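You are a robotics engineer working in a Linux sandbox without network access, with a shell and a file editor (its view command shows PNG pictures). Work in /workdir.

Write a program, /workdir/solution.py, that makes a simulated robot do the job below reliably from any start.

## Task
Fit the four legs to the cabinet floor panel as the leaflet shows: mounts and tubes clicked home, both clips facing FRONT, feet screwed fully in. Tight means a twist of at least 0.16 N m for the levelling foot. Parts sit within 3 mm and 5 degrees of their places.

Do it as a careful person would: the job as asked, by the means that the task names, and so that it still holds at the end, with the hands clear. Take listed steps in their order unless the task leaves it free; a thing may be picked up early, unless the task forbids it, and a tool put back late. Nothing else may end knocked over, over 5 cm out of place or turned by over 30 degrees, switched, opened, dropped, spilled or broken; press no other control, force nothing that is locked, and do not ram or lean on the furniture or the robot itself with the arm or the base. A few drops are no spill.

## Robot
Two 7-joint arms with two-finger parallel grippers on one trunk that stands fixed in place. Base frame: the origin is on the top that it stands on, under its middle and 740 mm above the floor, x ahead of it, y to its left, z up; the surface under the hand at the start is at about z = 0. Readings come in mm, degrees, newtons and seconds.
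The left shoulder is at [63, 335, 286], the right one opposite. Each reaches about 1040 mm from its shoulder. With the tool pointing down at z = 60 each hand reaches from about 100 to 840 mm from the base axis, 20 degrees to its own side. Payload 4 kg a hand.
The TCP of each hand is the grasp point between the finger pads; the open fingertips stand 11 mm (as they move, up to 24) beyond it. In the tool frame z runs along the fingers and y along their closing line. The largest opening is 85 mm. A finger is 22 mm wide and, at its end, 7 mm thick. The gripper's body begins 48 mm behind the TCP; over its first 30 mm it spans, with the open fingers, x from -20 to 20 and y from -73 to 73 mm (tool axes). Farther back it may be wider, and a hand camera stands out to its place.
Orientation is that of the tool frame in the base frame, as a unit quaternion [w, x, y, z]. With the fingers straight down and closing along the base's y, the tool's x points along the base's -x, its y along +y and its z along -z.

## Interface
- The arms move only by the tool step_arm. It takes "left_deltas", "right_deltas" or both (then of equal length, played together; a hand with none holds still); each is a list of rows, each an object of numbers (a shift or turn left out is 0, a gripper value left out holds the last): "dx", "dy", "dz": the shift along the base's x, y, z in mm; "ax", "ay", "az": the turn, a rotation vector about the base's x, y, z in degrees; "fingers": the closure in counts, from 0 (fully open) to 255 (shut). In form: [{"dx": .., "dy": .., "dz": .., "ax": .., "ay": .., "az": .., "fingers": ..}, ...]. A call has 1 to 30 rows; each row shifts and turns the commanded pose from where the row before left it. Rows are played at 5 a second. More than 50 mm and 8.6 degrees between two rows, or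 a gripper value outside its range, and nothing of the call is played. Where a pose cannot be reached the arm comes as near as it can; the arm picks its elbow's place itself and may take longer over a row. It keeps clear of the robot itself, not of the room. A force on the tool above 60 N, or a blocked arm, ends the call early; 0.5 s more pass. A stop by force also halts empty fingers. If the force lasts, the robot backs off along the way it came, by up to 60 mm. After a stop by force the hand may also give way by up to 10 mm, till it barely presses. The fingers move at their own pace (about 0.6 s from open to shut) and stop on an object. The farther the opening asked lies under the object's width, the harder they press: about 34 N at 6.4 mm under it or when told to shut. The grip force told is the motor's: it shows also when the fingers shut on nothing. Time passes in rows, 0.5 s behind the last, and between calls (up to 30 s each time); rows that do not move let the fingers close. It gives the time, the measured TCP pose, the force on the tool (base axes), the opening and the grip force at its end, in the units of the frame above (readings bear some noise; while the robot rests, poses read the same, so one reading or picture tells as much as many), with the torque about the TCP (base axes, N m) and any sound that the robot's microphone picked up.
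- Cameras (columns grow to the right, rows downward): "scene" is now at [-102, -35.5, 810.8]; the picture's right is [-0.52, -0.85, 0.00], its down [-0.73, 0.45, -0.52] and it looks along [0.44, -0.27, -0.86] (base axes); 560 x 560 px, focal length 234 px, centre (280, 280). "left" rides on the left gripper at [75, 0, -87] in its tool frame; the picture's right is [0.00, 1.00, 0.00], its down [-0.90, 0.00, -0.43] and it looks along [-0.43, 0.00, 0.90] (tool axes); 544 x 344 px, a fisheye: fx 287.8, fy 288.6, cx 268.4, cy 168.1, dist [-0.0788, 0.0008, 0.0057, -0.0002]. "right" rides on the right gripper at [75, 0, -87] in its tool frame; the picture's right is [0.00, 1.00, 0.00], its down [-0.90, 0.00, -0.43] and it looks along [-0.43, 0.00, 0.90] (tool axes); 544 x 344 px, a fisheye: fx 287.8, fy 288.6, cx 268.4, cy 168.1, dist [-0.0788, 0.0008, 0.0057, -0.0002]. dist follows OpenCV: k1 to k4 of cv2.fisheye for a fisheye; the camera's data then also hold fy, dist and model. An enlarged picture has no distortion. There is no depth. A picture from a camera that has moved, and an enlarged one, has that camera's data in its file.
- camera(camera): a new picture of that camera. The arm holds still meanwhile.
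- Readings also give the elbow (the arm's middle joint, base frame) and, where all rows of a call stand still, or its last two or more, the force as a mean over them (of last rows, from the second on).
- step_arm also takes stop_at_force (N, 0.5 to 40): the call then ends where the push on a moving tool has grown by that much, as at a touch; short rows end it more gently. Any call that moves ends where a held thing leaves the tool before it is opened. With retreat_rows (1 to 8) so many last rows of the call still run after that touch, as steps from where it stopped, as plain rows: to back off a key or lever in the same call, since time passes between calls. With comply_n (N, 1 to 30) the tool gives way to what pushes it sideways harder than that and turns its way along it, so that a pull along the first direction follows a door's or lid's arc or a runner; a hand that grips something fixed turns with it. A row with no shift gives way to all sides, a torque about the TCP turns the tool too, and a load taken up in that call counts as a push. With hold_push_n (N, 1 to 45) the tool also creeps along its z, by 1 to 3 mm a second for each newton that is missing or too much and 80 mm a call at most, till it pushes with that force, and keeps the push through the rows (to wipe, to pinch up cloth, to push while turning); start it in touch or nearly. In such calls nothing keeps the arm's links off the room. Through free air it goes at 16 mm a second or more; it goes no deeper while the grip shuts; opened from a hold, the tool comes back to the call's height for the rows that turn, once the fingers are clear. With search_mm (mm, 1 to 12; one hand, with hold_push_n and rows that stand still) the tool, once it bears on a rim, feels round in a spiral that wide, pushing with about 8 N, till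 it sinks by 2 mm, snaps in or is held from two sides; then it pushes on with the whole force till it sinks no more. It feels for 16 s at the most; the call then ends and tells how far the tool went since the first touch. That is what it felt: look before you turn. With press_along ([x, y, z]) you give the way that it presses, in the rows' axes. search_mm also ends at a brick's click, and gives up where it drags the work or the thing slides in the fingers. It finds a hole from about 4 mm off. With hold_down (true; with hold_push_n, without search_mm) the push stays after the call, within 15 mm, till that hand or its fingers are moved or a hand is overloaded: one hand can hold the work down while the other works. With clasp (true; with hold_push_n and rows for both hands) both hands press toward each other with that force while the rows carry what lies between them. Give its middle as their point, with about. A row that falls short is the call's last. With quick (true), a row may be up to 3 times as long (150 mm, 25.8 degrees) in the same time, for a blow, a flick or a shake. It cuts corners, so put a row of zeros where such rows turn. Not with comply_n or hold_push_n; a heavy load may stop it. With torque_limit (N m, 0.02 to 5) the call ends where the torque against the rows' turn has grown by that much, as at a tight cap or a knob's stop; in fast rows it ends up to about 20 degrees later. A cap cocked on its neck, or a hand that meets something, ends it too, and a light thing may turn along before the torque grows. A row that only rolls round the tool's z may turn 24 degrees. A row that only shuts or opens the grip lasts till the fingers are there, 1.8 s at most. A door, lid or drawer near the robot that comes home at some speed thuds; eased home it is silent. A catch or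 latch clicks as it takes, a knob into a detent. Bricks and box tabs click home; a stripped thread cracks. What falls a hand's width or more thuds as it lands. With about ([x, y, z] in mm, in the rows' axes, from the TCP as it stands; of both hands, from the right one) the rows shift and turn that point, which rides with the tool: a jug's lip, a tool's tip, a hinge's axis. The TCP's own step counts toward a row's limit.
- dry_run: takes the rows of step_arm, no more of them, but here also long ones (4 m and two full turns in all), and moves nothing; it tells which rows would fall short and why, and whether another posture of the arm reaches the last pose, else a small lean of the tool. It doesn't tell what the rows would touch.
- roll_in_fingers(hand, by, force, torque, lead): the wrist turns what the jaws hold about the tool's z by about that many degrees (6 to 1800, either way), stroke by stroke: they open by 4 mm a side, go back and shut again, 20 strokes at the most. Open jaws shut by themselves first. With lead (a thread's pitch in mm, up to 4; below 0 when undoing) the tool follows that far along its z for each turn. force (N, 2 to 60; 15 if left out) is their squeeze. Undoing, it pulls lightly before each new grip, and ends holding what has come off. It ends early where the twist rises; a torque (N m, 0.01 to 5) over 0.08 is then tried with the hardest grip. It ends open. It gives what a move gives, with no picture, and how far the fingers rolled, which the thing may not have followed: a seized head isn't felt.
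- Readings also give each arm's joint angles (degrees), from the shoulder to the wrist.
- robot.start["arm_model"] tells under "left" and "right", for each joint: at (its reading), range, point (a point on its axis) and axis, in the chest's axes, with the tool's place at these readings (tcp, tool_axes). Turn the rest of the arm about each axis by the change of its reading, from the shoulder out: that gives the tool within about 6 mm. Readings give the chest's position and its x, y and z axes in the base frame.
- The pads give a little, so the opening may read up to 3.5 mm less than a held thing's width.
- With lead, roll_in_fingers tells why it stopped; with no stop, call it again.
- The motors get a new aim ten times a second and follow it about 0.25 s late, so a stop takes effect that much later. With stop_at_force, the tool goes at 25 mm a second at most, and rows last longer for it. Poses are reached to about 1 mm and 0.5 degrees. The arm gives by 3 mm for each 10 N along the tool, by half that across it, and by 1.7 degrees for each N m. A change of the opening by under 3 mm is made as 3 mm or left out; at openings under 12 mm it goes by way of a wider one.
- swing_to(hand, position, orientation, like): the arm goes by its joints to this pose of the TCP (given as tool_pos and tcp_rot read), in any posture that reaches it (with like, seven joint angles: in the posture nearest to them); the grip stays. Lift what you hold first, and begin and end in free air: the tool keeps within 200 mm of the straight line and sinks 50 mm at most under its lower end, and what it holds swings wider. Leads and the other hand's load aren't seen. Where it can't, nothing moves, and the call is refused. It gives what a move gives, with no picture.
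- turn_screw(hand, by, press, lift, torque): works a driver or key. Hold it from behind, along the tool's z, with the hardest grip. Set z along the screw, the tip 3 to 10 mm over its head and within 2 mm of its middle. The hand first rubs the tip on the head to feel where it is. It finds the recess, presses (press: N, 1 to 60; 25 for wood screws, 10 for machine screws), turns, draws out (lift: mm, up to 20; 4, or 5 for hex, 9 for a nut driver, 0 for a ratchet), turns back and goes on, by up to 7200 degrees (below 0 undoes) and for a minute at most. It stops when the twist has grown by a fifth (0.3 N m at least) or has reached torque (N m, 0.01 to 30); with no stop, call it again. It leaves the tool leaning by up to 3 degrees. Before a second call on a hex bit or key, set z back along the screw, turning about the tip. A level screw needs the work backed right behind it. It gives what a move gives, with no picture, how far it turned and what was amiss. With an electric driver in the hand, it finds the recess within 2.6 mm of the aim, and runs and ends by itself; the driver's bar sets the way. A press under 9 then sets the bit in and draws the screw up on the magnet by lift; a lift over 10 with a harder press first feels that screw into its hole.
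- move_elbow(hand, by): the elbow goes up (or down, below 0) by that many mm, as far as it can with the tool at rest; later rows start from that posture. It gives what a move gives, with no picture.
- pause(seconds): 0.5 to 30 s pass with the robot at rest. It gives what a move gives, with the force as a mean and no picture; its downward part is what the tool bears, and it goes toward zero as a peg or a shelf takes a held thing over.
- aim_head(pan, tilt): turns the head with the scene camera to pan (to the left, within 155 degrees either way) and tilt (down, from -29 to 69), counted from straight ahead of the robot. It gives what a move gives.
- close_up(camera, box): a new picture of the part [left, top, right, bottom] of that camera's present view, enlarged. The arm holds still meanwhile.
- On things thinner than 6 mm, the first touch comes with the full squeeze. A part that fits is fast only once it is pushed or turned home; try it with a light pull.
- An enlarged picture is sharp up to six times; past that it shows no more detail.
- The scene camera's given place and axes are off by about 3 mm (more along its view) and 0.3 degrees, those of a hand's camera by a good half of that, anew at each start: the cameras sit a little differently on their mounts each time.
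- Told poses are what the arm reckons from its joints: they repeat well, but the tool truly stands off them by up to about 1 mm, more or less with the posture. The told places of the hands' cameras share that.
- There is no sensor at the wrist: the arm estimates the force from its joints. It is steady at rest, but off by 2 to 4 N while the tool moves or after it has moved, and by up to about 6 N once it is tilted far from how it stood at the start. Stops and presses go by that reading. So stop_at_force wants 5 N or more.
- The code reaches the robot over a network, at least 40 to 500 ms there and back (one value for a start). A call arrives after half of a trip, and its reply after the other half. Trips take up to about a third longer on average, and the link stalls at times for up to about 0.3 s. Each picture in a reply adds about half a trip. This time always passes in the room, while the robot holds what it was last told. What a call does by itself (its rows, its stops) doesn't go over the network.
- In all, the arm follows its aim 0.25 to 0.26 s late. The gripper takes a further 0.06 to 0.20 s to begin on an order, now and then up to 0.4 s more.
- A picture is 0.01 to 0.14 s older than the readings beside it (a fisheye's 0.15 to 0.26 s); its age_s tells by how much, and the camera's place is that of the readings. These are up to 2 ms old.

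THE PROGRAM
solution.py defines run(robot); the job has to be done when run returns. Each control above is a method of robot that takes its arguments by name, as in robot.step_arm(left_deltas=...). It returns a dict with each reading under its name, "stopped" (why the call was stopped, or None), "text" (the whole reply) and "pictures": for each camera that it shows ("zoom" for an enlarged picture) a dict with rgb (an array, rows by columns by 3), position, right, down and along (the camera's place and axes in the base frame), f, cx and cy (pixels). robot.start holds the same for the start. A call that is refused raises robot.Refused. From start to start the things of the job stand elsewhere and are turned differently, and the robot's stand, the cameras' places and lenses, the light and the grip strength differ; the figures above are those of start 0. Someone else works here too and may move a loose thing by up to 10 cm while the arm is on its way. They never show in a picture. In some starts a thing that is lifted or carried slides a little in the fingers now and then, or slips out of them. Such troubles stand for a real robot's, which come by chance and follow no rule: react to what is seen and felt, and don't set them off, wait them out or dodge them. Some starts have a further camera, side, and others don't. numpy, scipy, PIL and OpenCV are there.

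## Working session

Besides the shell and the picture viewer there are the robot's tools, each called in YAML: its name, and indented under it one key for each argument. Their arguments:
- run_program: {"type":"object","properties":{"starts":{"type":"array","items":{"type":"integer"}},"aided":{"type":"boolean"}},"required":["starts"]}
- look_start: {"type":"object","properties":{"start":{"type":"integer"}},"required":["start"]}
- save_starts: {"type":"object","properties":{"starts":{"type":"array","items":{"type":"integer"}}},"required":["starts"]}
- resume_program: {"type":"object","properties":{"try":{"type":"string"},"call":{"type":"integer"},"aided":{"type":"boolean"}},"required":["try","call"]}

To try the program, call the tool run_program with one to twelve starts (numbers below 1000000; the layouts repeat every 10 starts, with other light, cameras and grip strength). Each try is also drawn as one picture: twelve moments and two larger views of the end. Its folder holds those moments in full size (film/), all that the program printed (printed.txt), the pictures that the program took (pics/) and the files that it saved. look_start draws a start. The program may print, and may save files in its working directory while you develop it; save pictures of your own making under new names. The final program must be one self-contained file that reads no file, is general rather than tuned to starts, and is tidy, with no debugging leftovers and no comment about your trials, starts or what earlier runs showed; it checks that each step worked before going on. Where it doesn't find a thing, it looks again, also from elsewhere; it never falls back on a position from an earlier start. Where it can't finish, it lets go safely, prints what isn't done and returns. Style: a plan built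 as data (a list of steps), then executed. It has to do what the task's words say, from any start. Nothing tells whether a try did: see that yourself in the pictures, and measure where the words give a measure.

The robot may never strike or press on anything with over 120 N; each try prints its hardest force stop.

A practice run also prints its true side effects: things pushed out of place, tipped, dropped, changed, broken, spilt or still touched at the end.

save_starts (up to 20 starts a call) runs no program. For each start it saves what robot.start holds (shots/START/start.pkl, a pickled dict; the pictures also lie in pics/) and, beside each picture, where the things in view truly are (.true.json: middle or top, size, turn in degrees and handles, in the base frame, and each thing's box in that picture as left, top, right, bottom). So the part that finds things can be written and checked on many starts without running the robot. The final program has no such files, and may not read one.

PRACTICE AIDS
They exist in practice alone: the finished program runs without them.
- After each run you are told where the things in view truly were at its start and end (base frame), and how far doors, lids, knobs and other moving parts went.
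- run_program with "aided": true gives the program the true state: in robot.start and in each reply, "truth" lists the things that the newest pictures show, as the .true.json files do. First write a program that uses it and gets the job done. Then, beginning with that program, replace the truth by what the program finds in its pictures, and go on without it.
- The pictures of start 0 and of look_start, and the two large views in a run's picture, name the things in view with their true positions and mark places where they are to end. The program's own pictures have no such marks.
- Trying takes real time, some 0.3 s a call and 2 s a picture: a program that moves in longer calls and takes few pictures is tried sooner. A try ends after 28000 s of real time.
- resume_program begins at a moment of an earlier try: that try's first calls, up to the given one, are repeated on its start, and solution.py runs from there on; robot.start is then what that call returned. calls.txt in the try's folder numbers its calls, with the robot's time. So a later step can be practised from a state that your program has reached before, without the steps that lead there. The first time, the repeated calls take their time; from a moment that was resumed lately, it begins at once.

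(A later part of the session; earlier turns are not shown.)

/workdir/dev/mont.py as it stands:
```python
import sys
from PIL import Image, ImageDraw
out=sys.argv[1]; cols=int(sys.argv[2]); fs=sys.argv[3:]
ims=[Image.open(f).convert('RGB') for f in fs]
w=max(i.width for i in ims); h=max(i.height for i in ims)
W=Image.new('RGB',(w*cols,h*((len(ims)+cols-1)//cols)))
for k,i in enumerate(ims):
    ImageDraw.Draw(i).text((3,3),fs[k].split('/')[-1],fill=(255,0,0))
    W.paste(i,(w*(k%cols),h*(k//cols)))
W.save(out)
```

View /workdir/pics/m.png

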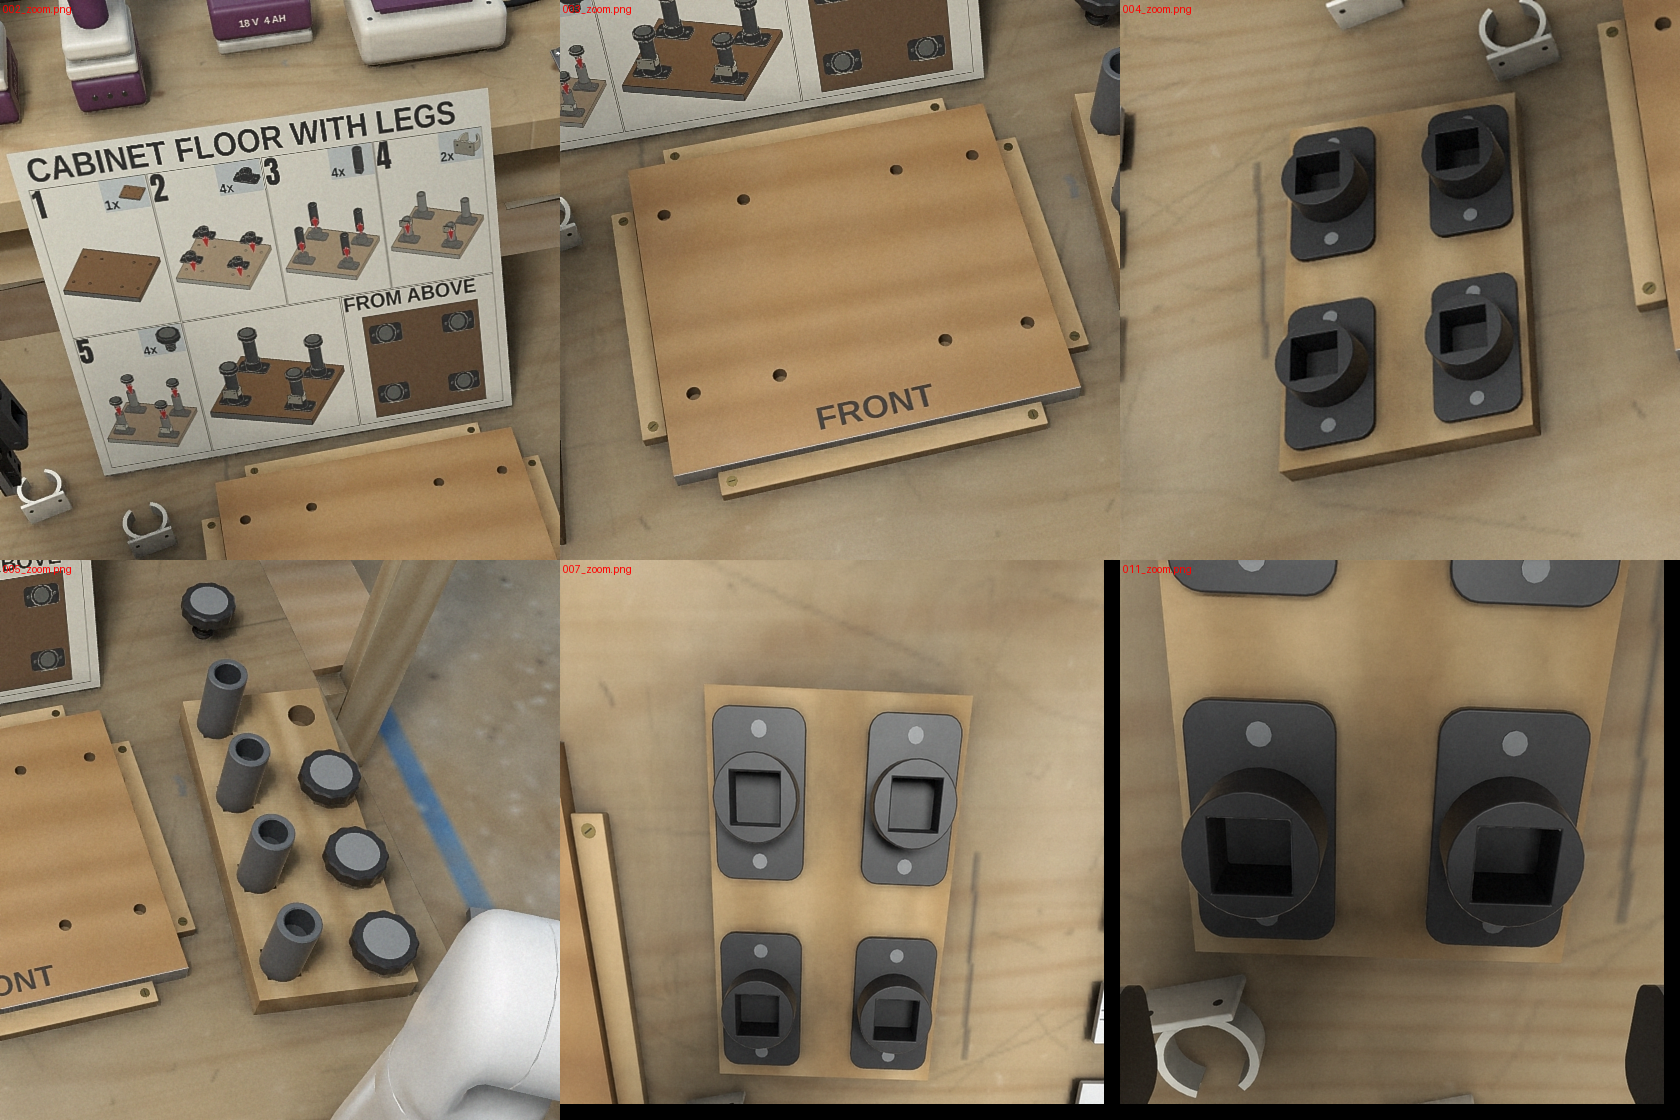

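View /workdir/pics/m0.png

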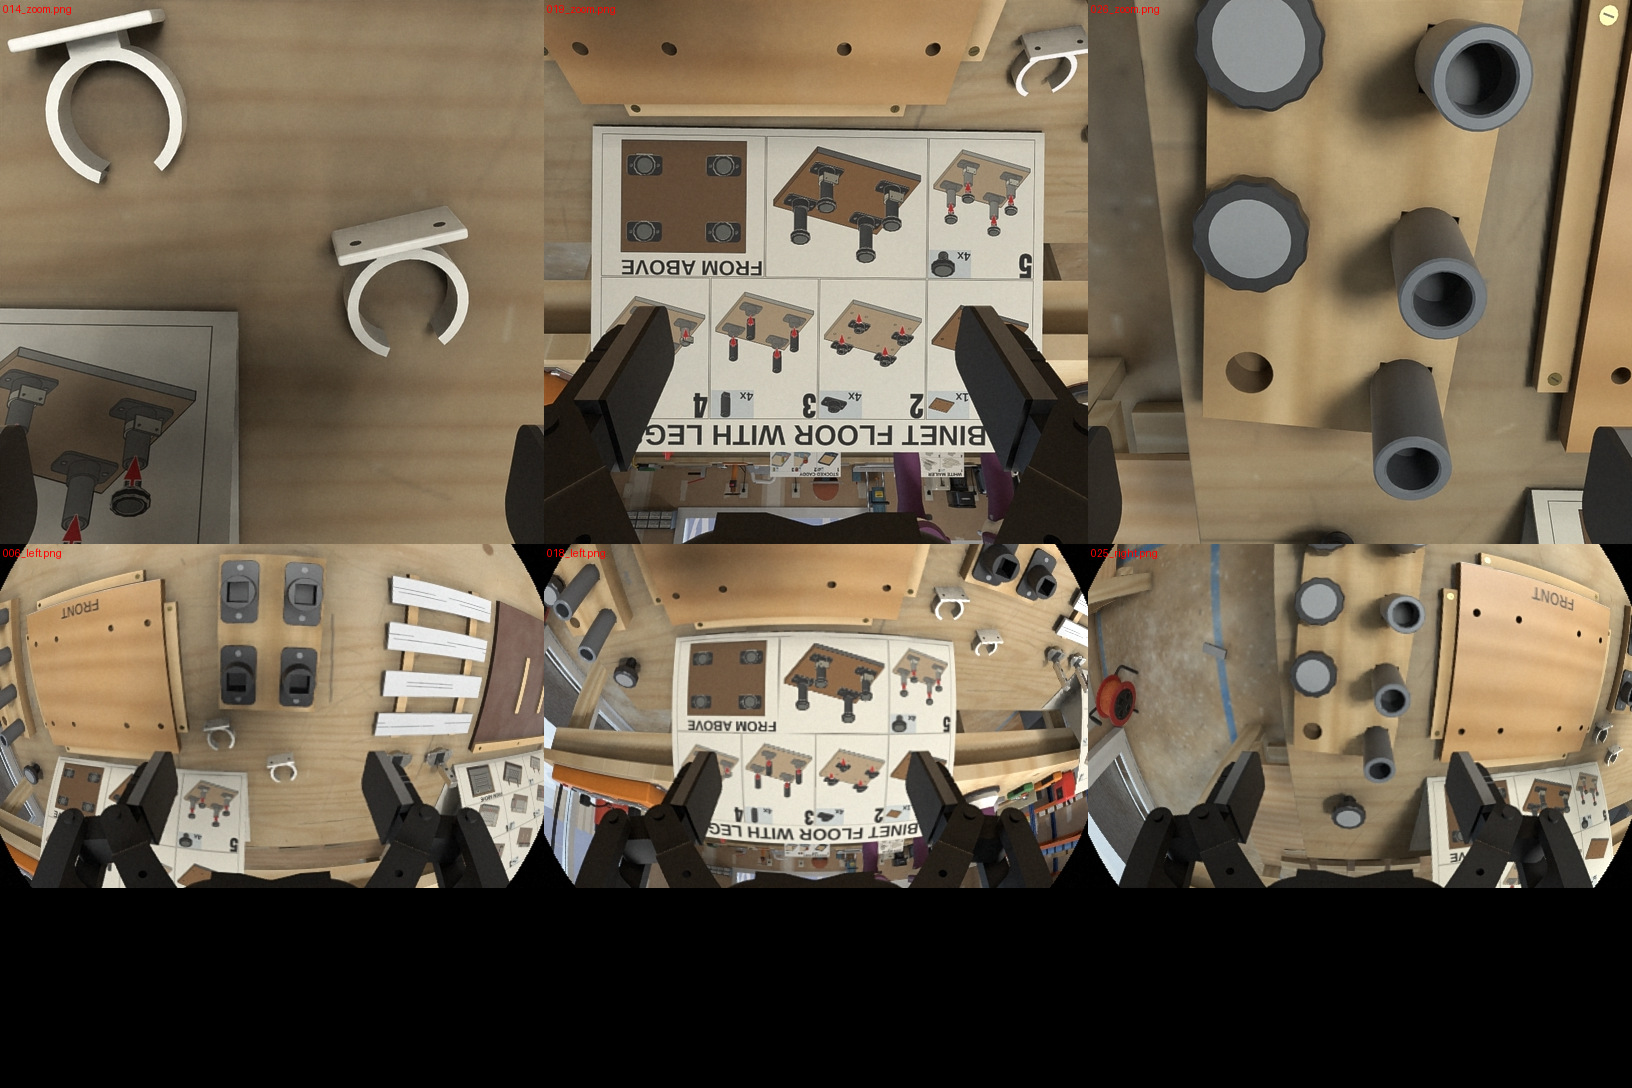

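View /workdir/pics/m1.png

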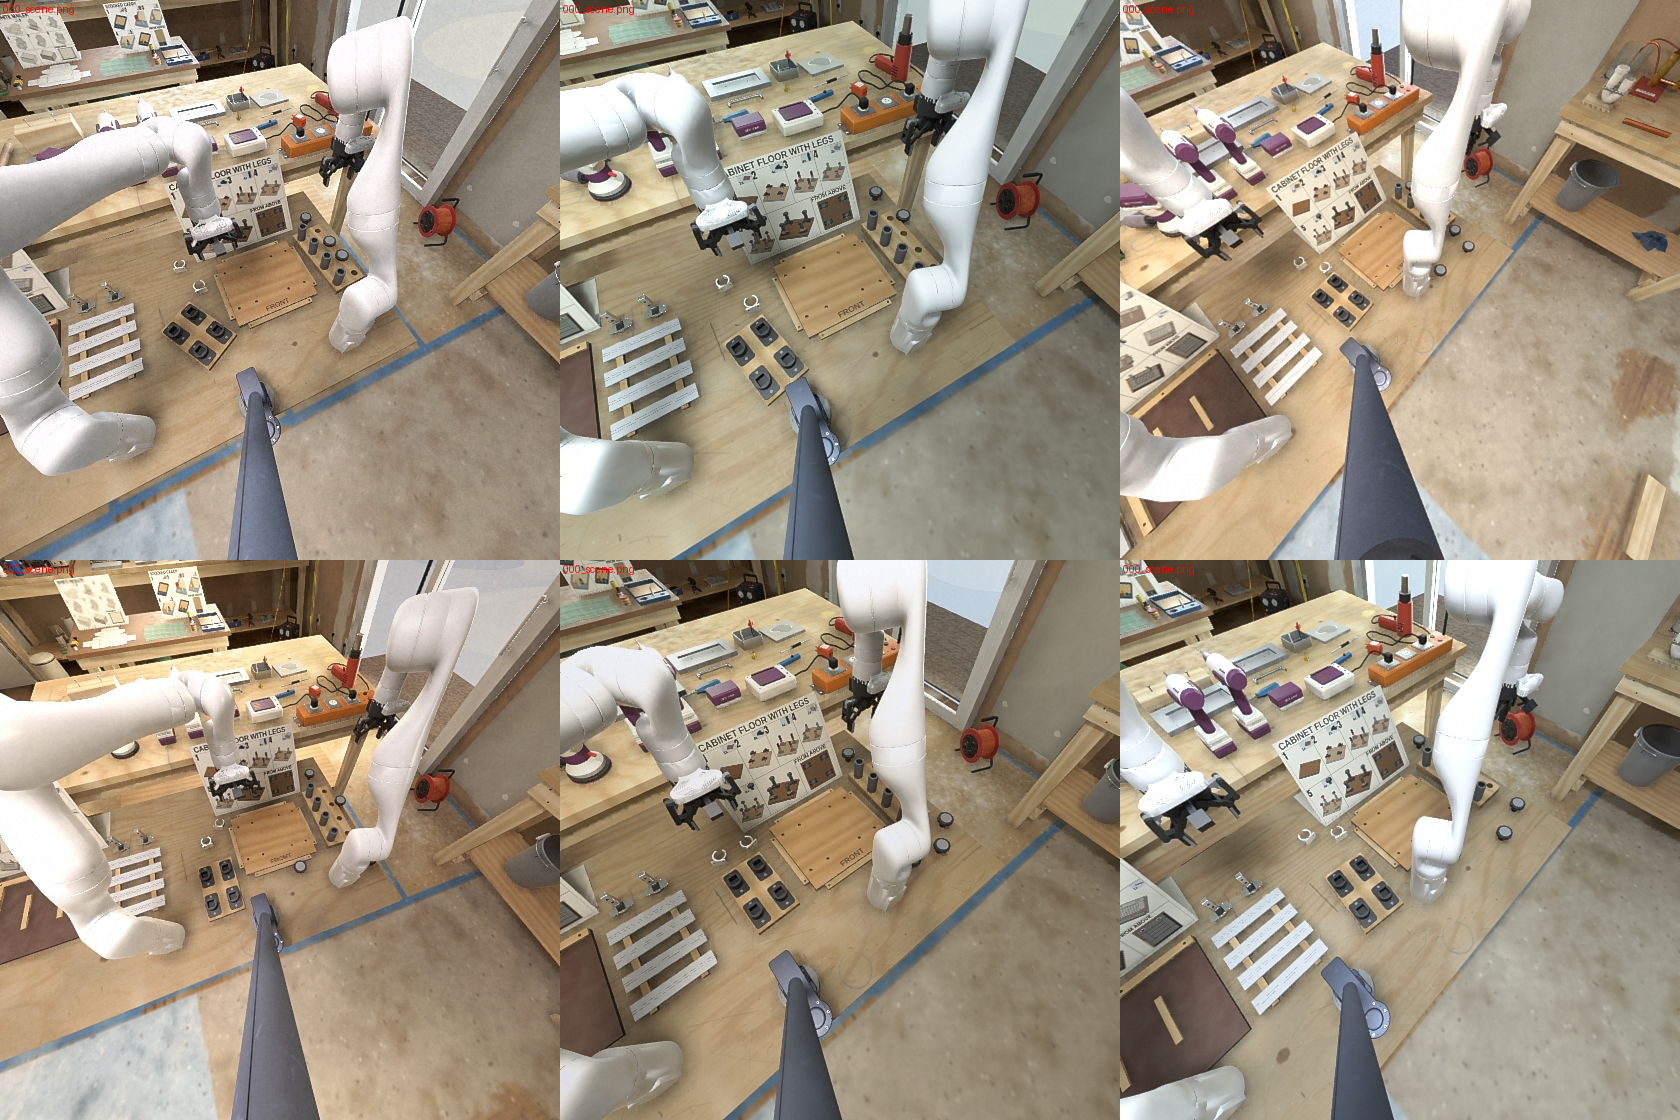

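```bash
cd /workdir; ls runs/007_start2/pics runs/008_start2/pics runs/004_start2/pics runs/005_start2/pics runs/006_start2/pics | grep -v json | tr '\n' ' '; echo; cut -c1-230 runs/012_start2/printed.txt | head -70
```

```text
runs/004_start2/pics: 000_left.png 000_right.png 000_scene.png 000_side.png 004_left.png 005_zoom.png 006_zoom.png 007_zoom.png 009_left.png 010_zoom.png 014_left.png 017_left.png 021_left.png 022_zoom.png 023_scene.png 024_zoom.png 026_right.png 032_right.png 033_zoom.png 037_scene.png 038_zoom.png 039_right.png 040_zoom.png 041_left.png 043_left.png  runs/005_start2/pics: 000_left.png 000_right.png 000_scene.png 000_side.png 008_left.png 009_zoom.png 013_left.png 014_zoom.png 019_left.png 020_zoom.png 023_left.png 024_zoom.png 029_left.png 030_zoom.png 042_right.png 043_zoom.png 048_right.png 049_zoom.png 052_right.png 053_zoom.png 057_right.png 058_zoom.png 061_scene.png 062_zoom.png  runs/006_start2/pics: 059_left.png 060_zoom.png 064_left.png 065_zoom.png 068_left.png 069_zoom.png 073_left.png 074_zoom.png 076_left.png 077_zoom.png 079_left.png 080_zoom.png 081_scene.png 082_zoom.png 084_left.png 085_zoom.png 089_left.png 090_zoom.png 092_scene.png 093_zoom.png 095_right.png 096_zoom.png 101_right.png 102_zoom.png 106_scene.png 107_zoom.png 108_right.png 109_zoom.png 111_scene.png 112_zoom.png 115_scene.png 116_zoom.png  runs/007_start2/pics: 108_scene.png 111_left.png 112_zoom.png 113_left.png 114_zoom.png 129_left.png 130_zoom.png 131_left.png 132_zoom.png  runs/008_start2/pics: 134_zoom.png 137_left.png 138_zoom.png 141_left.png 142_zoom.png 148_left.png 149_zoom.png 150_left.png 151_zoom.png 
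hold [295.2  14.5  49.5] [89.8  0.2 -0. ] F [-2.4, 1.3, 16.3] T [0.05, 0.15, 0.25] w 41.5 [] ount(295,15,29|9-49)90/0 anel(370,-80,10|0-19)-90/0
hold [295.5  14.4  49.3] [89.8  0.3 -0. ] F [-2.2, 1.9, 20.7] T [0.16, 0.1, 0.25] w 41.5 [] ount(295,15,29|9-49)90/0 anel(370,-80,10|0-19)-90/0
hold [295.5  14.4  49.2] [90.   0.4 -0.1] F [-2.8, 2.5, 23.0] T [0.13, 0.09, 0.29] w 41.5 [] ount(295,15,29|9-49)90/0 anel(370,-80,10|0-19)-90/0
hold [295.1  14.8  48.3] [89.9  0.3 -0. ] F [-5.6, 5.9, 28.0] T [0.04, -0.09, 0.25] w 41.5 ['heard: snap'] ount(295,15,28|8-48)90/0 anel(370,-80,10|0-19)-90/0
hold [295.1  14.8  48.3] [89.9  0.3 -0. ] F [-1.4, 0.5, -0.6] T [-0.17, -0.21, 0.25] w 41.5 [] ount(295,15,28|8-48)90/0 anel(370,-80,10|0-19)-90/0
pull [295.   15.1  49.2] [89.8  0.2 -0. ] F [-1.4, -0.1, -5.1] T [0.03, -0.27, 0.18] w 41.5 [] ount(295,15,29|9-49)90/0 anel(370,-79,10|0-20)-90/0
pull [295.3  15.2  51. ] [89.8 -0.1  0.2] F [-0.9, 1.5, -5.5] T [0.03, -0.01, 0.17] w 41.5 [] ount(295,16,31|10-51)90/0 anel(370,-79,11|0-22)-90/1
pull [294.8  15.   52.9] [89.8 -0.2  0.3] F [0.2, 1.5, -5.6] T [0.04, 0.22, 0.08] w 41.5 [] ount(295,16,33|12-53)90/1 anel(370,-79,12|0-25)-90/1
pull [294.8  15.   54.9] [89.8 -0.2  0.4] F [0.7, 1.0, -7.7] T [0.09, 0.32, 0.07] w 41.5 [] ount(295,16,35|14-55)90/1 anel(369,-79,14|0-27)-90/1
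pull [294.6  14.9  56.3] [90.  -0.2  0.4] F [0.4, 0.2, -6.0] T [0.17, 0.32, 0.17] w 41.5 [] ount(294,16,36|15-57)90/1 anel(369,-79,14|0-29)-90/1
hold [294.4  15.6  48.3] [89.8  0.6 -0.1] F [-4.8, 6.4, 18.0] T [-0.26, -0.06, 0.19] w 41.5 [] ount(294,16,28|8-48)90/0 anel(369,-79,10|0-19)-90/0
hold [294.5  15.5  48.3] [89.8  0.5 -0. ] F [-5.2, 7.0, 20.4] T [-0.23, -0.03, 0.18] w 41.5 [] ount(294,16,28|8-48)90/0 anel(369,-79,10|0-19)-90/0
hold [294.5  15.4  48.3] [89.8  0.5 -0. ] F [-5.8, 7.8, 25.1] T [-0.17, 0.01, 0.18] w 41.5 [] ount(295,16,28|8-48)90/0 anel(369,-79,10|0-19)-90/0
hold [294.5  15.4  48.3] [89.8  0.5 -0. ] F [-6.0, 8.1, 27.2] T [-0.15, 0.02, 0.19] w 41.5 [] ount(295,16,28|8-48)90/0 anel(370,-79,10|0-19)-90/0
hold [294.6  15.3  48.3] [89.8  0.3 -0. ] F [-6.5, 8.7, 29.6] T [-0.13, 0.02, 0.19] w 41.5 [] ount(295,16,28|8-48)90/0 anel(370,-79,10|0-19)-90/0
hold [294.6  14.7  46.8] [89.8  0.4 -0.1] F [-5.6, 9.3, 30.6] T [-0.16, 0.19, 0.17] w 41.5 [] ount(295,16,28|8-48)90/0 anel(370,-79,10|0-19)-90/0
hold [294.7  14.6  46.7] [89.8  0.4 -0.1] F [-6.7, 11.2, 38.0] T [-0.12, 0.22, 0.16] w 41.5 [] ount(295,16,28|8-48)90/0 anel(370,-79,10|0-19)-90/0
hold [294.7  14.6  46.6] [89.8  0.4 -0.1] F [-7.6, 12.5, 44.9] T [-0.07, 0.23, 0.16] w 41.5 [] ount(295,15,28|8-48)90/0 anel(370,-80,10|0-19)-90/0
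hold [294.7  14.6  46.7] [89.8  0.4 -0.1] F [-2.0, 1.2, 1.7] T [-0.34, 0.03, 0.17] w 41.5 [] ount(295,15,28|8-48)90/0 anel(370,-80,10|0-19)-90/0
tiltx [294.8  14.5  46.7] [89.8 -0.  -0.2] F [-1.5, 0.7, 1.3] T [-0.67, 0.14, 0.13] w 41.5 [] ount(295,16,28|8-48)90/0 anel(370,-79,10|0-19)-90/0
tiltx [295.3  14.7  46.8] [89.7 -1.   0. ] F [-0.1, 1.1, 1.0] T [-0.74, -0.08, 0.2] w 41.5 [] ount(295,16,28|8-48)90/0 anel(370,-79,10|0-19)-90/0
tiltx [295.   14.4  46.9] [89.8 -1.9 -0.1] F [1.1, -1.5, 1.0] T [-0.68, 0.03, 0.19] w 41.5 [] ount(295,16,28|8-48)90/0 anel(370,-79,10|0-19)-90/0
tiltx [295.1  14.   46.9] [89.9 -2.8  0. ] F [1.1, -1.7, 1.0] T [-0.67, 0.13, 0.22] w 41.5 [] ount(295,16,28|8-48)90/0 anel(370,-79,10|0-19)-90/0
tiltx [295.1  13.6  47. ] [89.9 -4.   0.1] F [1.3, -0.8, 1.6] T [-0.76, 0.12, 0.26] w 41.5 [] ount(295,16,28|8-48)90/0 anel(370,-79,10|0-19)-90/0
tiltx [295.4  13.3  47.2] [89.9 -4.8  0.1] F [0.7, -1.1, 1.1] T [-0.88, -0.04, 0.21] w 41.5 [] ount(295,16,28|8-48)90/0 anel(370,-79,10|0-19)-90/0
back [295.1  15.1  47.4] [89.8 -0.2  0. ] F [0.1, -1.3, 5.5] T [0.2, -0.06, 0.17] w 41.5 [] ount(295,16,28|8-48)90/0 anel(370,-79,10|0-19)-90/0
hold [295.2  15.2  47.4] [89.8 -0.2  0. ] F [-1.6, 1.4, 17.5] T [0.17, 0.03, 0.2] w 41.5 [] ount(295,16,28|8-48)90/0 anel(370,-79,10|0-19)-90/0
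hold [295.2  15.2  47.4] [89.8  0.   0. ] F [-2.4, 2.4, 21.8] T [0.16, 0.05, 0.18] w 41.5 [] ount(295,16,28|8-48)90/0 anel(370,-79,10|0-19)-90/0
hold [295.2  15.2  47.4] [89.8  0.   0. ] F [-2.7, 3.0, 24.3] T [0.15, 0.05, 0.17] w 41.5 [] ount(295,16,28|8-48)90/0 anel(370,-79,10|0-19)-90/0
hold [295.2  15.3  47.4] [89.8  0.2 -0. ] F [-3.0, 3.6, 26.6] T [0.12, 0.08, 0.18] w 41.5 [] ount(295,16,28|8-48)90/0 anel(370,-79,10|0-19)-90/0
hold [295.3  15.3  47.3] [89.8  0.2 -0. ] F [-3.2, 4.3, 29.0] T [0.09, 0.11, 0.17] w 41.5 [] ount(295,16,28|8-48)90/0 anel(370,-79,10|0-19)-90/0
hold [295.3  15.2  46.9] [89.8  0.3 -0. ] F [-3.3, 5.9, 33.3] T [0.0, 0.19, 0.15] w 41.5 [] ount(295,16,28|8-48)90/0 anel(370,-79,10|0-19)-90/0
hold [295.3  15.2  46.7] [89.8  0.3 -0. ] F [-4.2, 7.0, 39.8] T [0.06, 0.22, 0.16] w 41.5 [] ount(295,16,28|8-48)90/0 anel(370,-79,10|0-19)-90/0
hold [295.4  15.1  46.6] [89.8  0.3 -0. ] F [-3.4, 7.5, 44.2] T [0.13, 0.25, 0.13] w 41.5 [] ount(295,16,28|8-48)90/0 anel(370,-79,10|0-19)-90/0
hold [295.1  15.3  46.7] [89.8  0.3 -0. ] F [2.3, -1.0, 0.8] T [-0.17, -0.03, 0.16] w 41.5 [] ount(295,16,28|8-48)90/0 anel(370,-79,10|0-19)-90/0
tilty [295.   15.2  46.8] [89.9  0.2  0.3] F [0.5, 0.1, -3.4] T [-0.05, -0.35, 0.34] w 41.5 [] ount(295,16,28|8-48)90/0 anel(370,-79,10|0-19)-90/0
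tilty [295.2  15.3  46.8] [89.8  0.2  0.5] F [0.9, -0.3, -0.6] T [0.19, -0.87, 0.26] w 41.5 [] ount(295,16,28|8-48)90/0 anel(370,-79,10|0-19)-90/0
tilty [295.3  15.2  47.3] [89.8  0.3  1.1] F [-0.3, -0.2, -0.4] T [0.21, -1.18, 0.2] w 41.5 [] ount(295,16,28|8-49)90/0 anel(370,-79,10|0-19)-90/0
tilty [295.8  15.2  48. ] [89.8  0.4  3.5] F [0.2, 0.3, 1.1] T [0.27, -1.27, 0.19] w 42.4 [] ount(295,16,28|8-49)90/0 anel(370,-79,10|0-19)-90/0
tilty [296.   15.2  48.1] [89.8  0.3  4.8] F [-0.6, 1.0, 3.2] T [0.05, -1.26, 0.2] w 42.8 [] ount(295,16,28|8-48)90/0 anel(370,-79,10|0-19)-90/0
tilty [296.2  15.2  48.4] [89.7  0.3  5.8] F [-0.8, 1.4, 3.7] T [-0.07, -1.21, 0.16] w 43.2 [] ount(295,16,28|8-48)90/0 anel(370,-79,10|0-19)-90/0
back [295.4  15.2  47.5] [89.8  0.5  2.4] F [3.3, -0.3, 1.5] T [0.05, 0.4, 0.24] w 42.0 [] ount(295,16,28|8-48)90/0 anel(370,-79,10|0-19)-90/0
hold [295.3  15.1  47.4] [89.8  0.5  2.1] F [0.1, 3.3, 17.6] T [0.17, 0.35, 0.25] w 42.0 [] ount(295,16,28|8-48)90/0 anel(370,-79,10|0-19)-90/0
hold [295.3  15.1  47.3] [89.8  0.5  1.9] F [-0.7, 4.6, 22.6] T [0.18, 0.32, 0.28] w 42.0 [] ount(295,16,28|8-48)90/0 anel(370,-79,10|0-19)-90/0
hold [295.3  15.1  47.3] [89.8  0.5  1.9] F [-1.2, 5.1, 24.5] T [0.19, 0.27, 0.29] w 42.0 [] ount(295,16,28|8-48)90/0 anel(370,-79,10|0-19)-90/0
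hold [295.3  15.   47.3] [89.8  0.5  1.8] F [-1.5, 5.6, 27.0] T [0.21, 0.23, 0.28] w 42.0 [] ount(295,16,28|8-48)90/0 anel(370,-79,10|0-19)-90/0
hold [295.3  15.   47.2] [89.8  0.5  1.8] F [-2.4, 6.7, 31.5] T [0.22, 0.2, 0.31] w 42.0 [] ount(295,16,28|8-48)90/0 anel(370,-79,10|0-19)-90/0
hold [295.4  14.9  47.2] [89.8  0.5  1.6] F [-2.7, 7.1, 33.7] T [0.24, 0.16, 0.33] w 42.0 [] ount(295,16,28|8-48)90/0 anel(370,-79,10|0-19)-90/0
hold [295.4  14.8  46.9] [89.8  0.5  1.5] F [-3.4, 8.0, 38.1] T [0.24, 0.13, 0.31] w 42.0 [] ount(295,16,28|8-48)90/0 anel(370,-79,10|0-19)-90/0
hold [295.5  15.   46.7] [89.8  0.5  1.3] F [-4.7, 9.4, 44.8] T [0.28, 0.04, 0.32] w 41.5 [] ount(295,16,28|8-48)90/0 anel(370,-79,10|0-19)-90/0
hold [295.4  14.9  46.8] [89.8  0.6  1.4] F [-1.3, 0.6, 2.8] T [0.14, -0.95, 0.34] w 41.5 [] ount(295,16,28|8-48)90/0 anel(370,-79,10|0-19)-90/0
twist [295.5  15.3  46.9] [89.2  0.2  1. ] F [3.5, -0.5, 3.4] T [0.16, 0.24, 0.74] w 41.5 [] ount(295,16,28|8-48)89/0 anel(370,-79,10|0-19)-90/0
twist [295.5  15.3  46.9] [88.9  0.1  0.9] F [0.6, -0.8, 3.7] T [0.27, 0.09, 1.01] w 41.5 [] ount(295,16,28|8-48)89/0 anel(370,-79,10|0-19)-90/0
twist [295.3  15.4  46.9] [87.2  0.4  0.6] F [-0.6, 1.2, 0.9] T [-0.04, 0.18, 0.99] w 41.5 ['heard: pop'] ount(295,16,28|8-48)89/0 anel(370,-79,10|0-19)-90/0
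```

```bash
cd /workdir; python3 dev/mont.py pics/m.png 4 $(ls runs/004_start2/pics/*zoom.png runs/005_start2/pics/*zoom.png runs/006_start2/pics/*zoom.png | head -12); python3 dev/mont.py pics/m0.png 3 shots/{1,2,3}/pics/000_side.png $(ls runs/007_start2/pics/*zoom.png | head -3)
```

```text
(no output)
```

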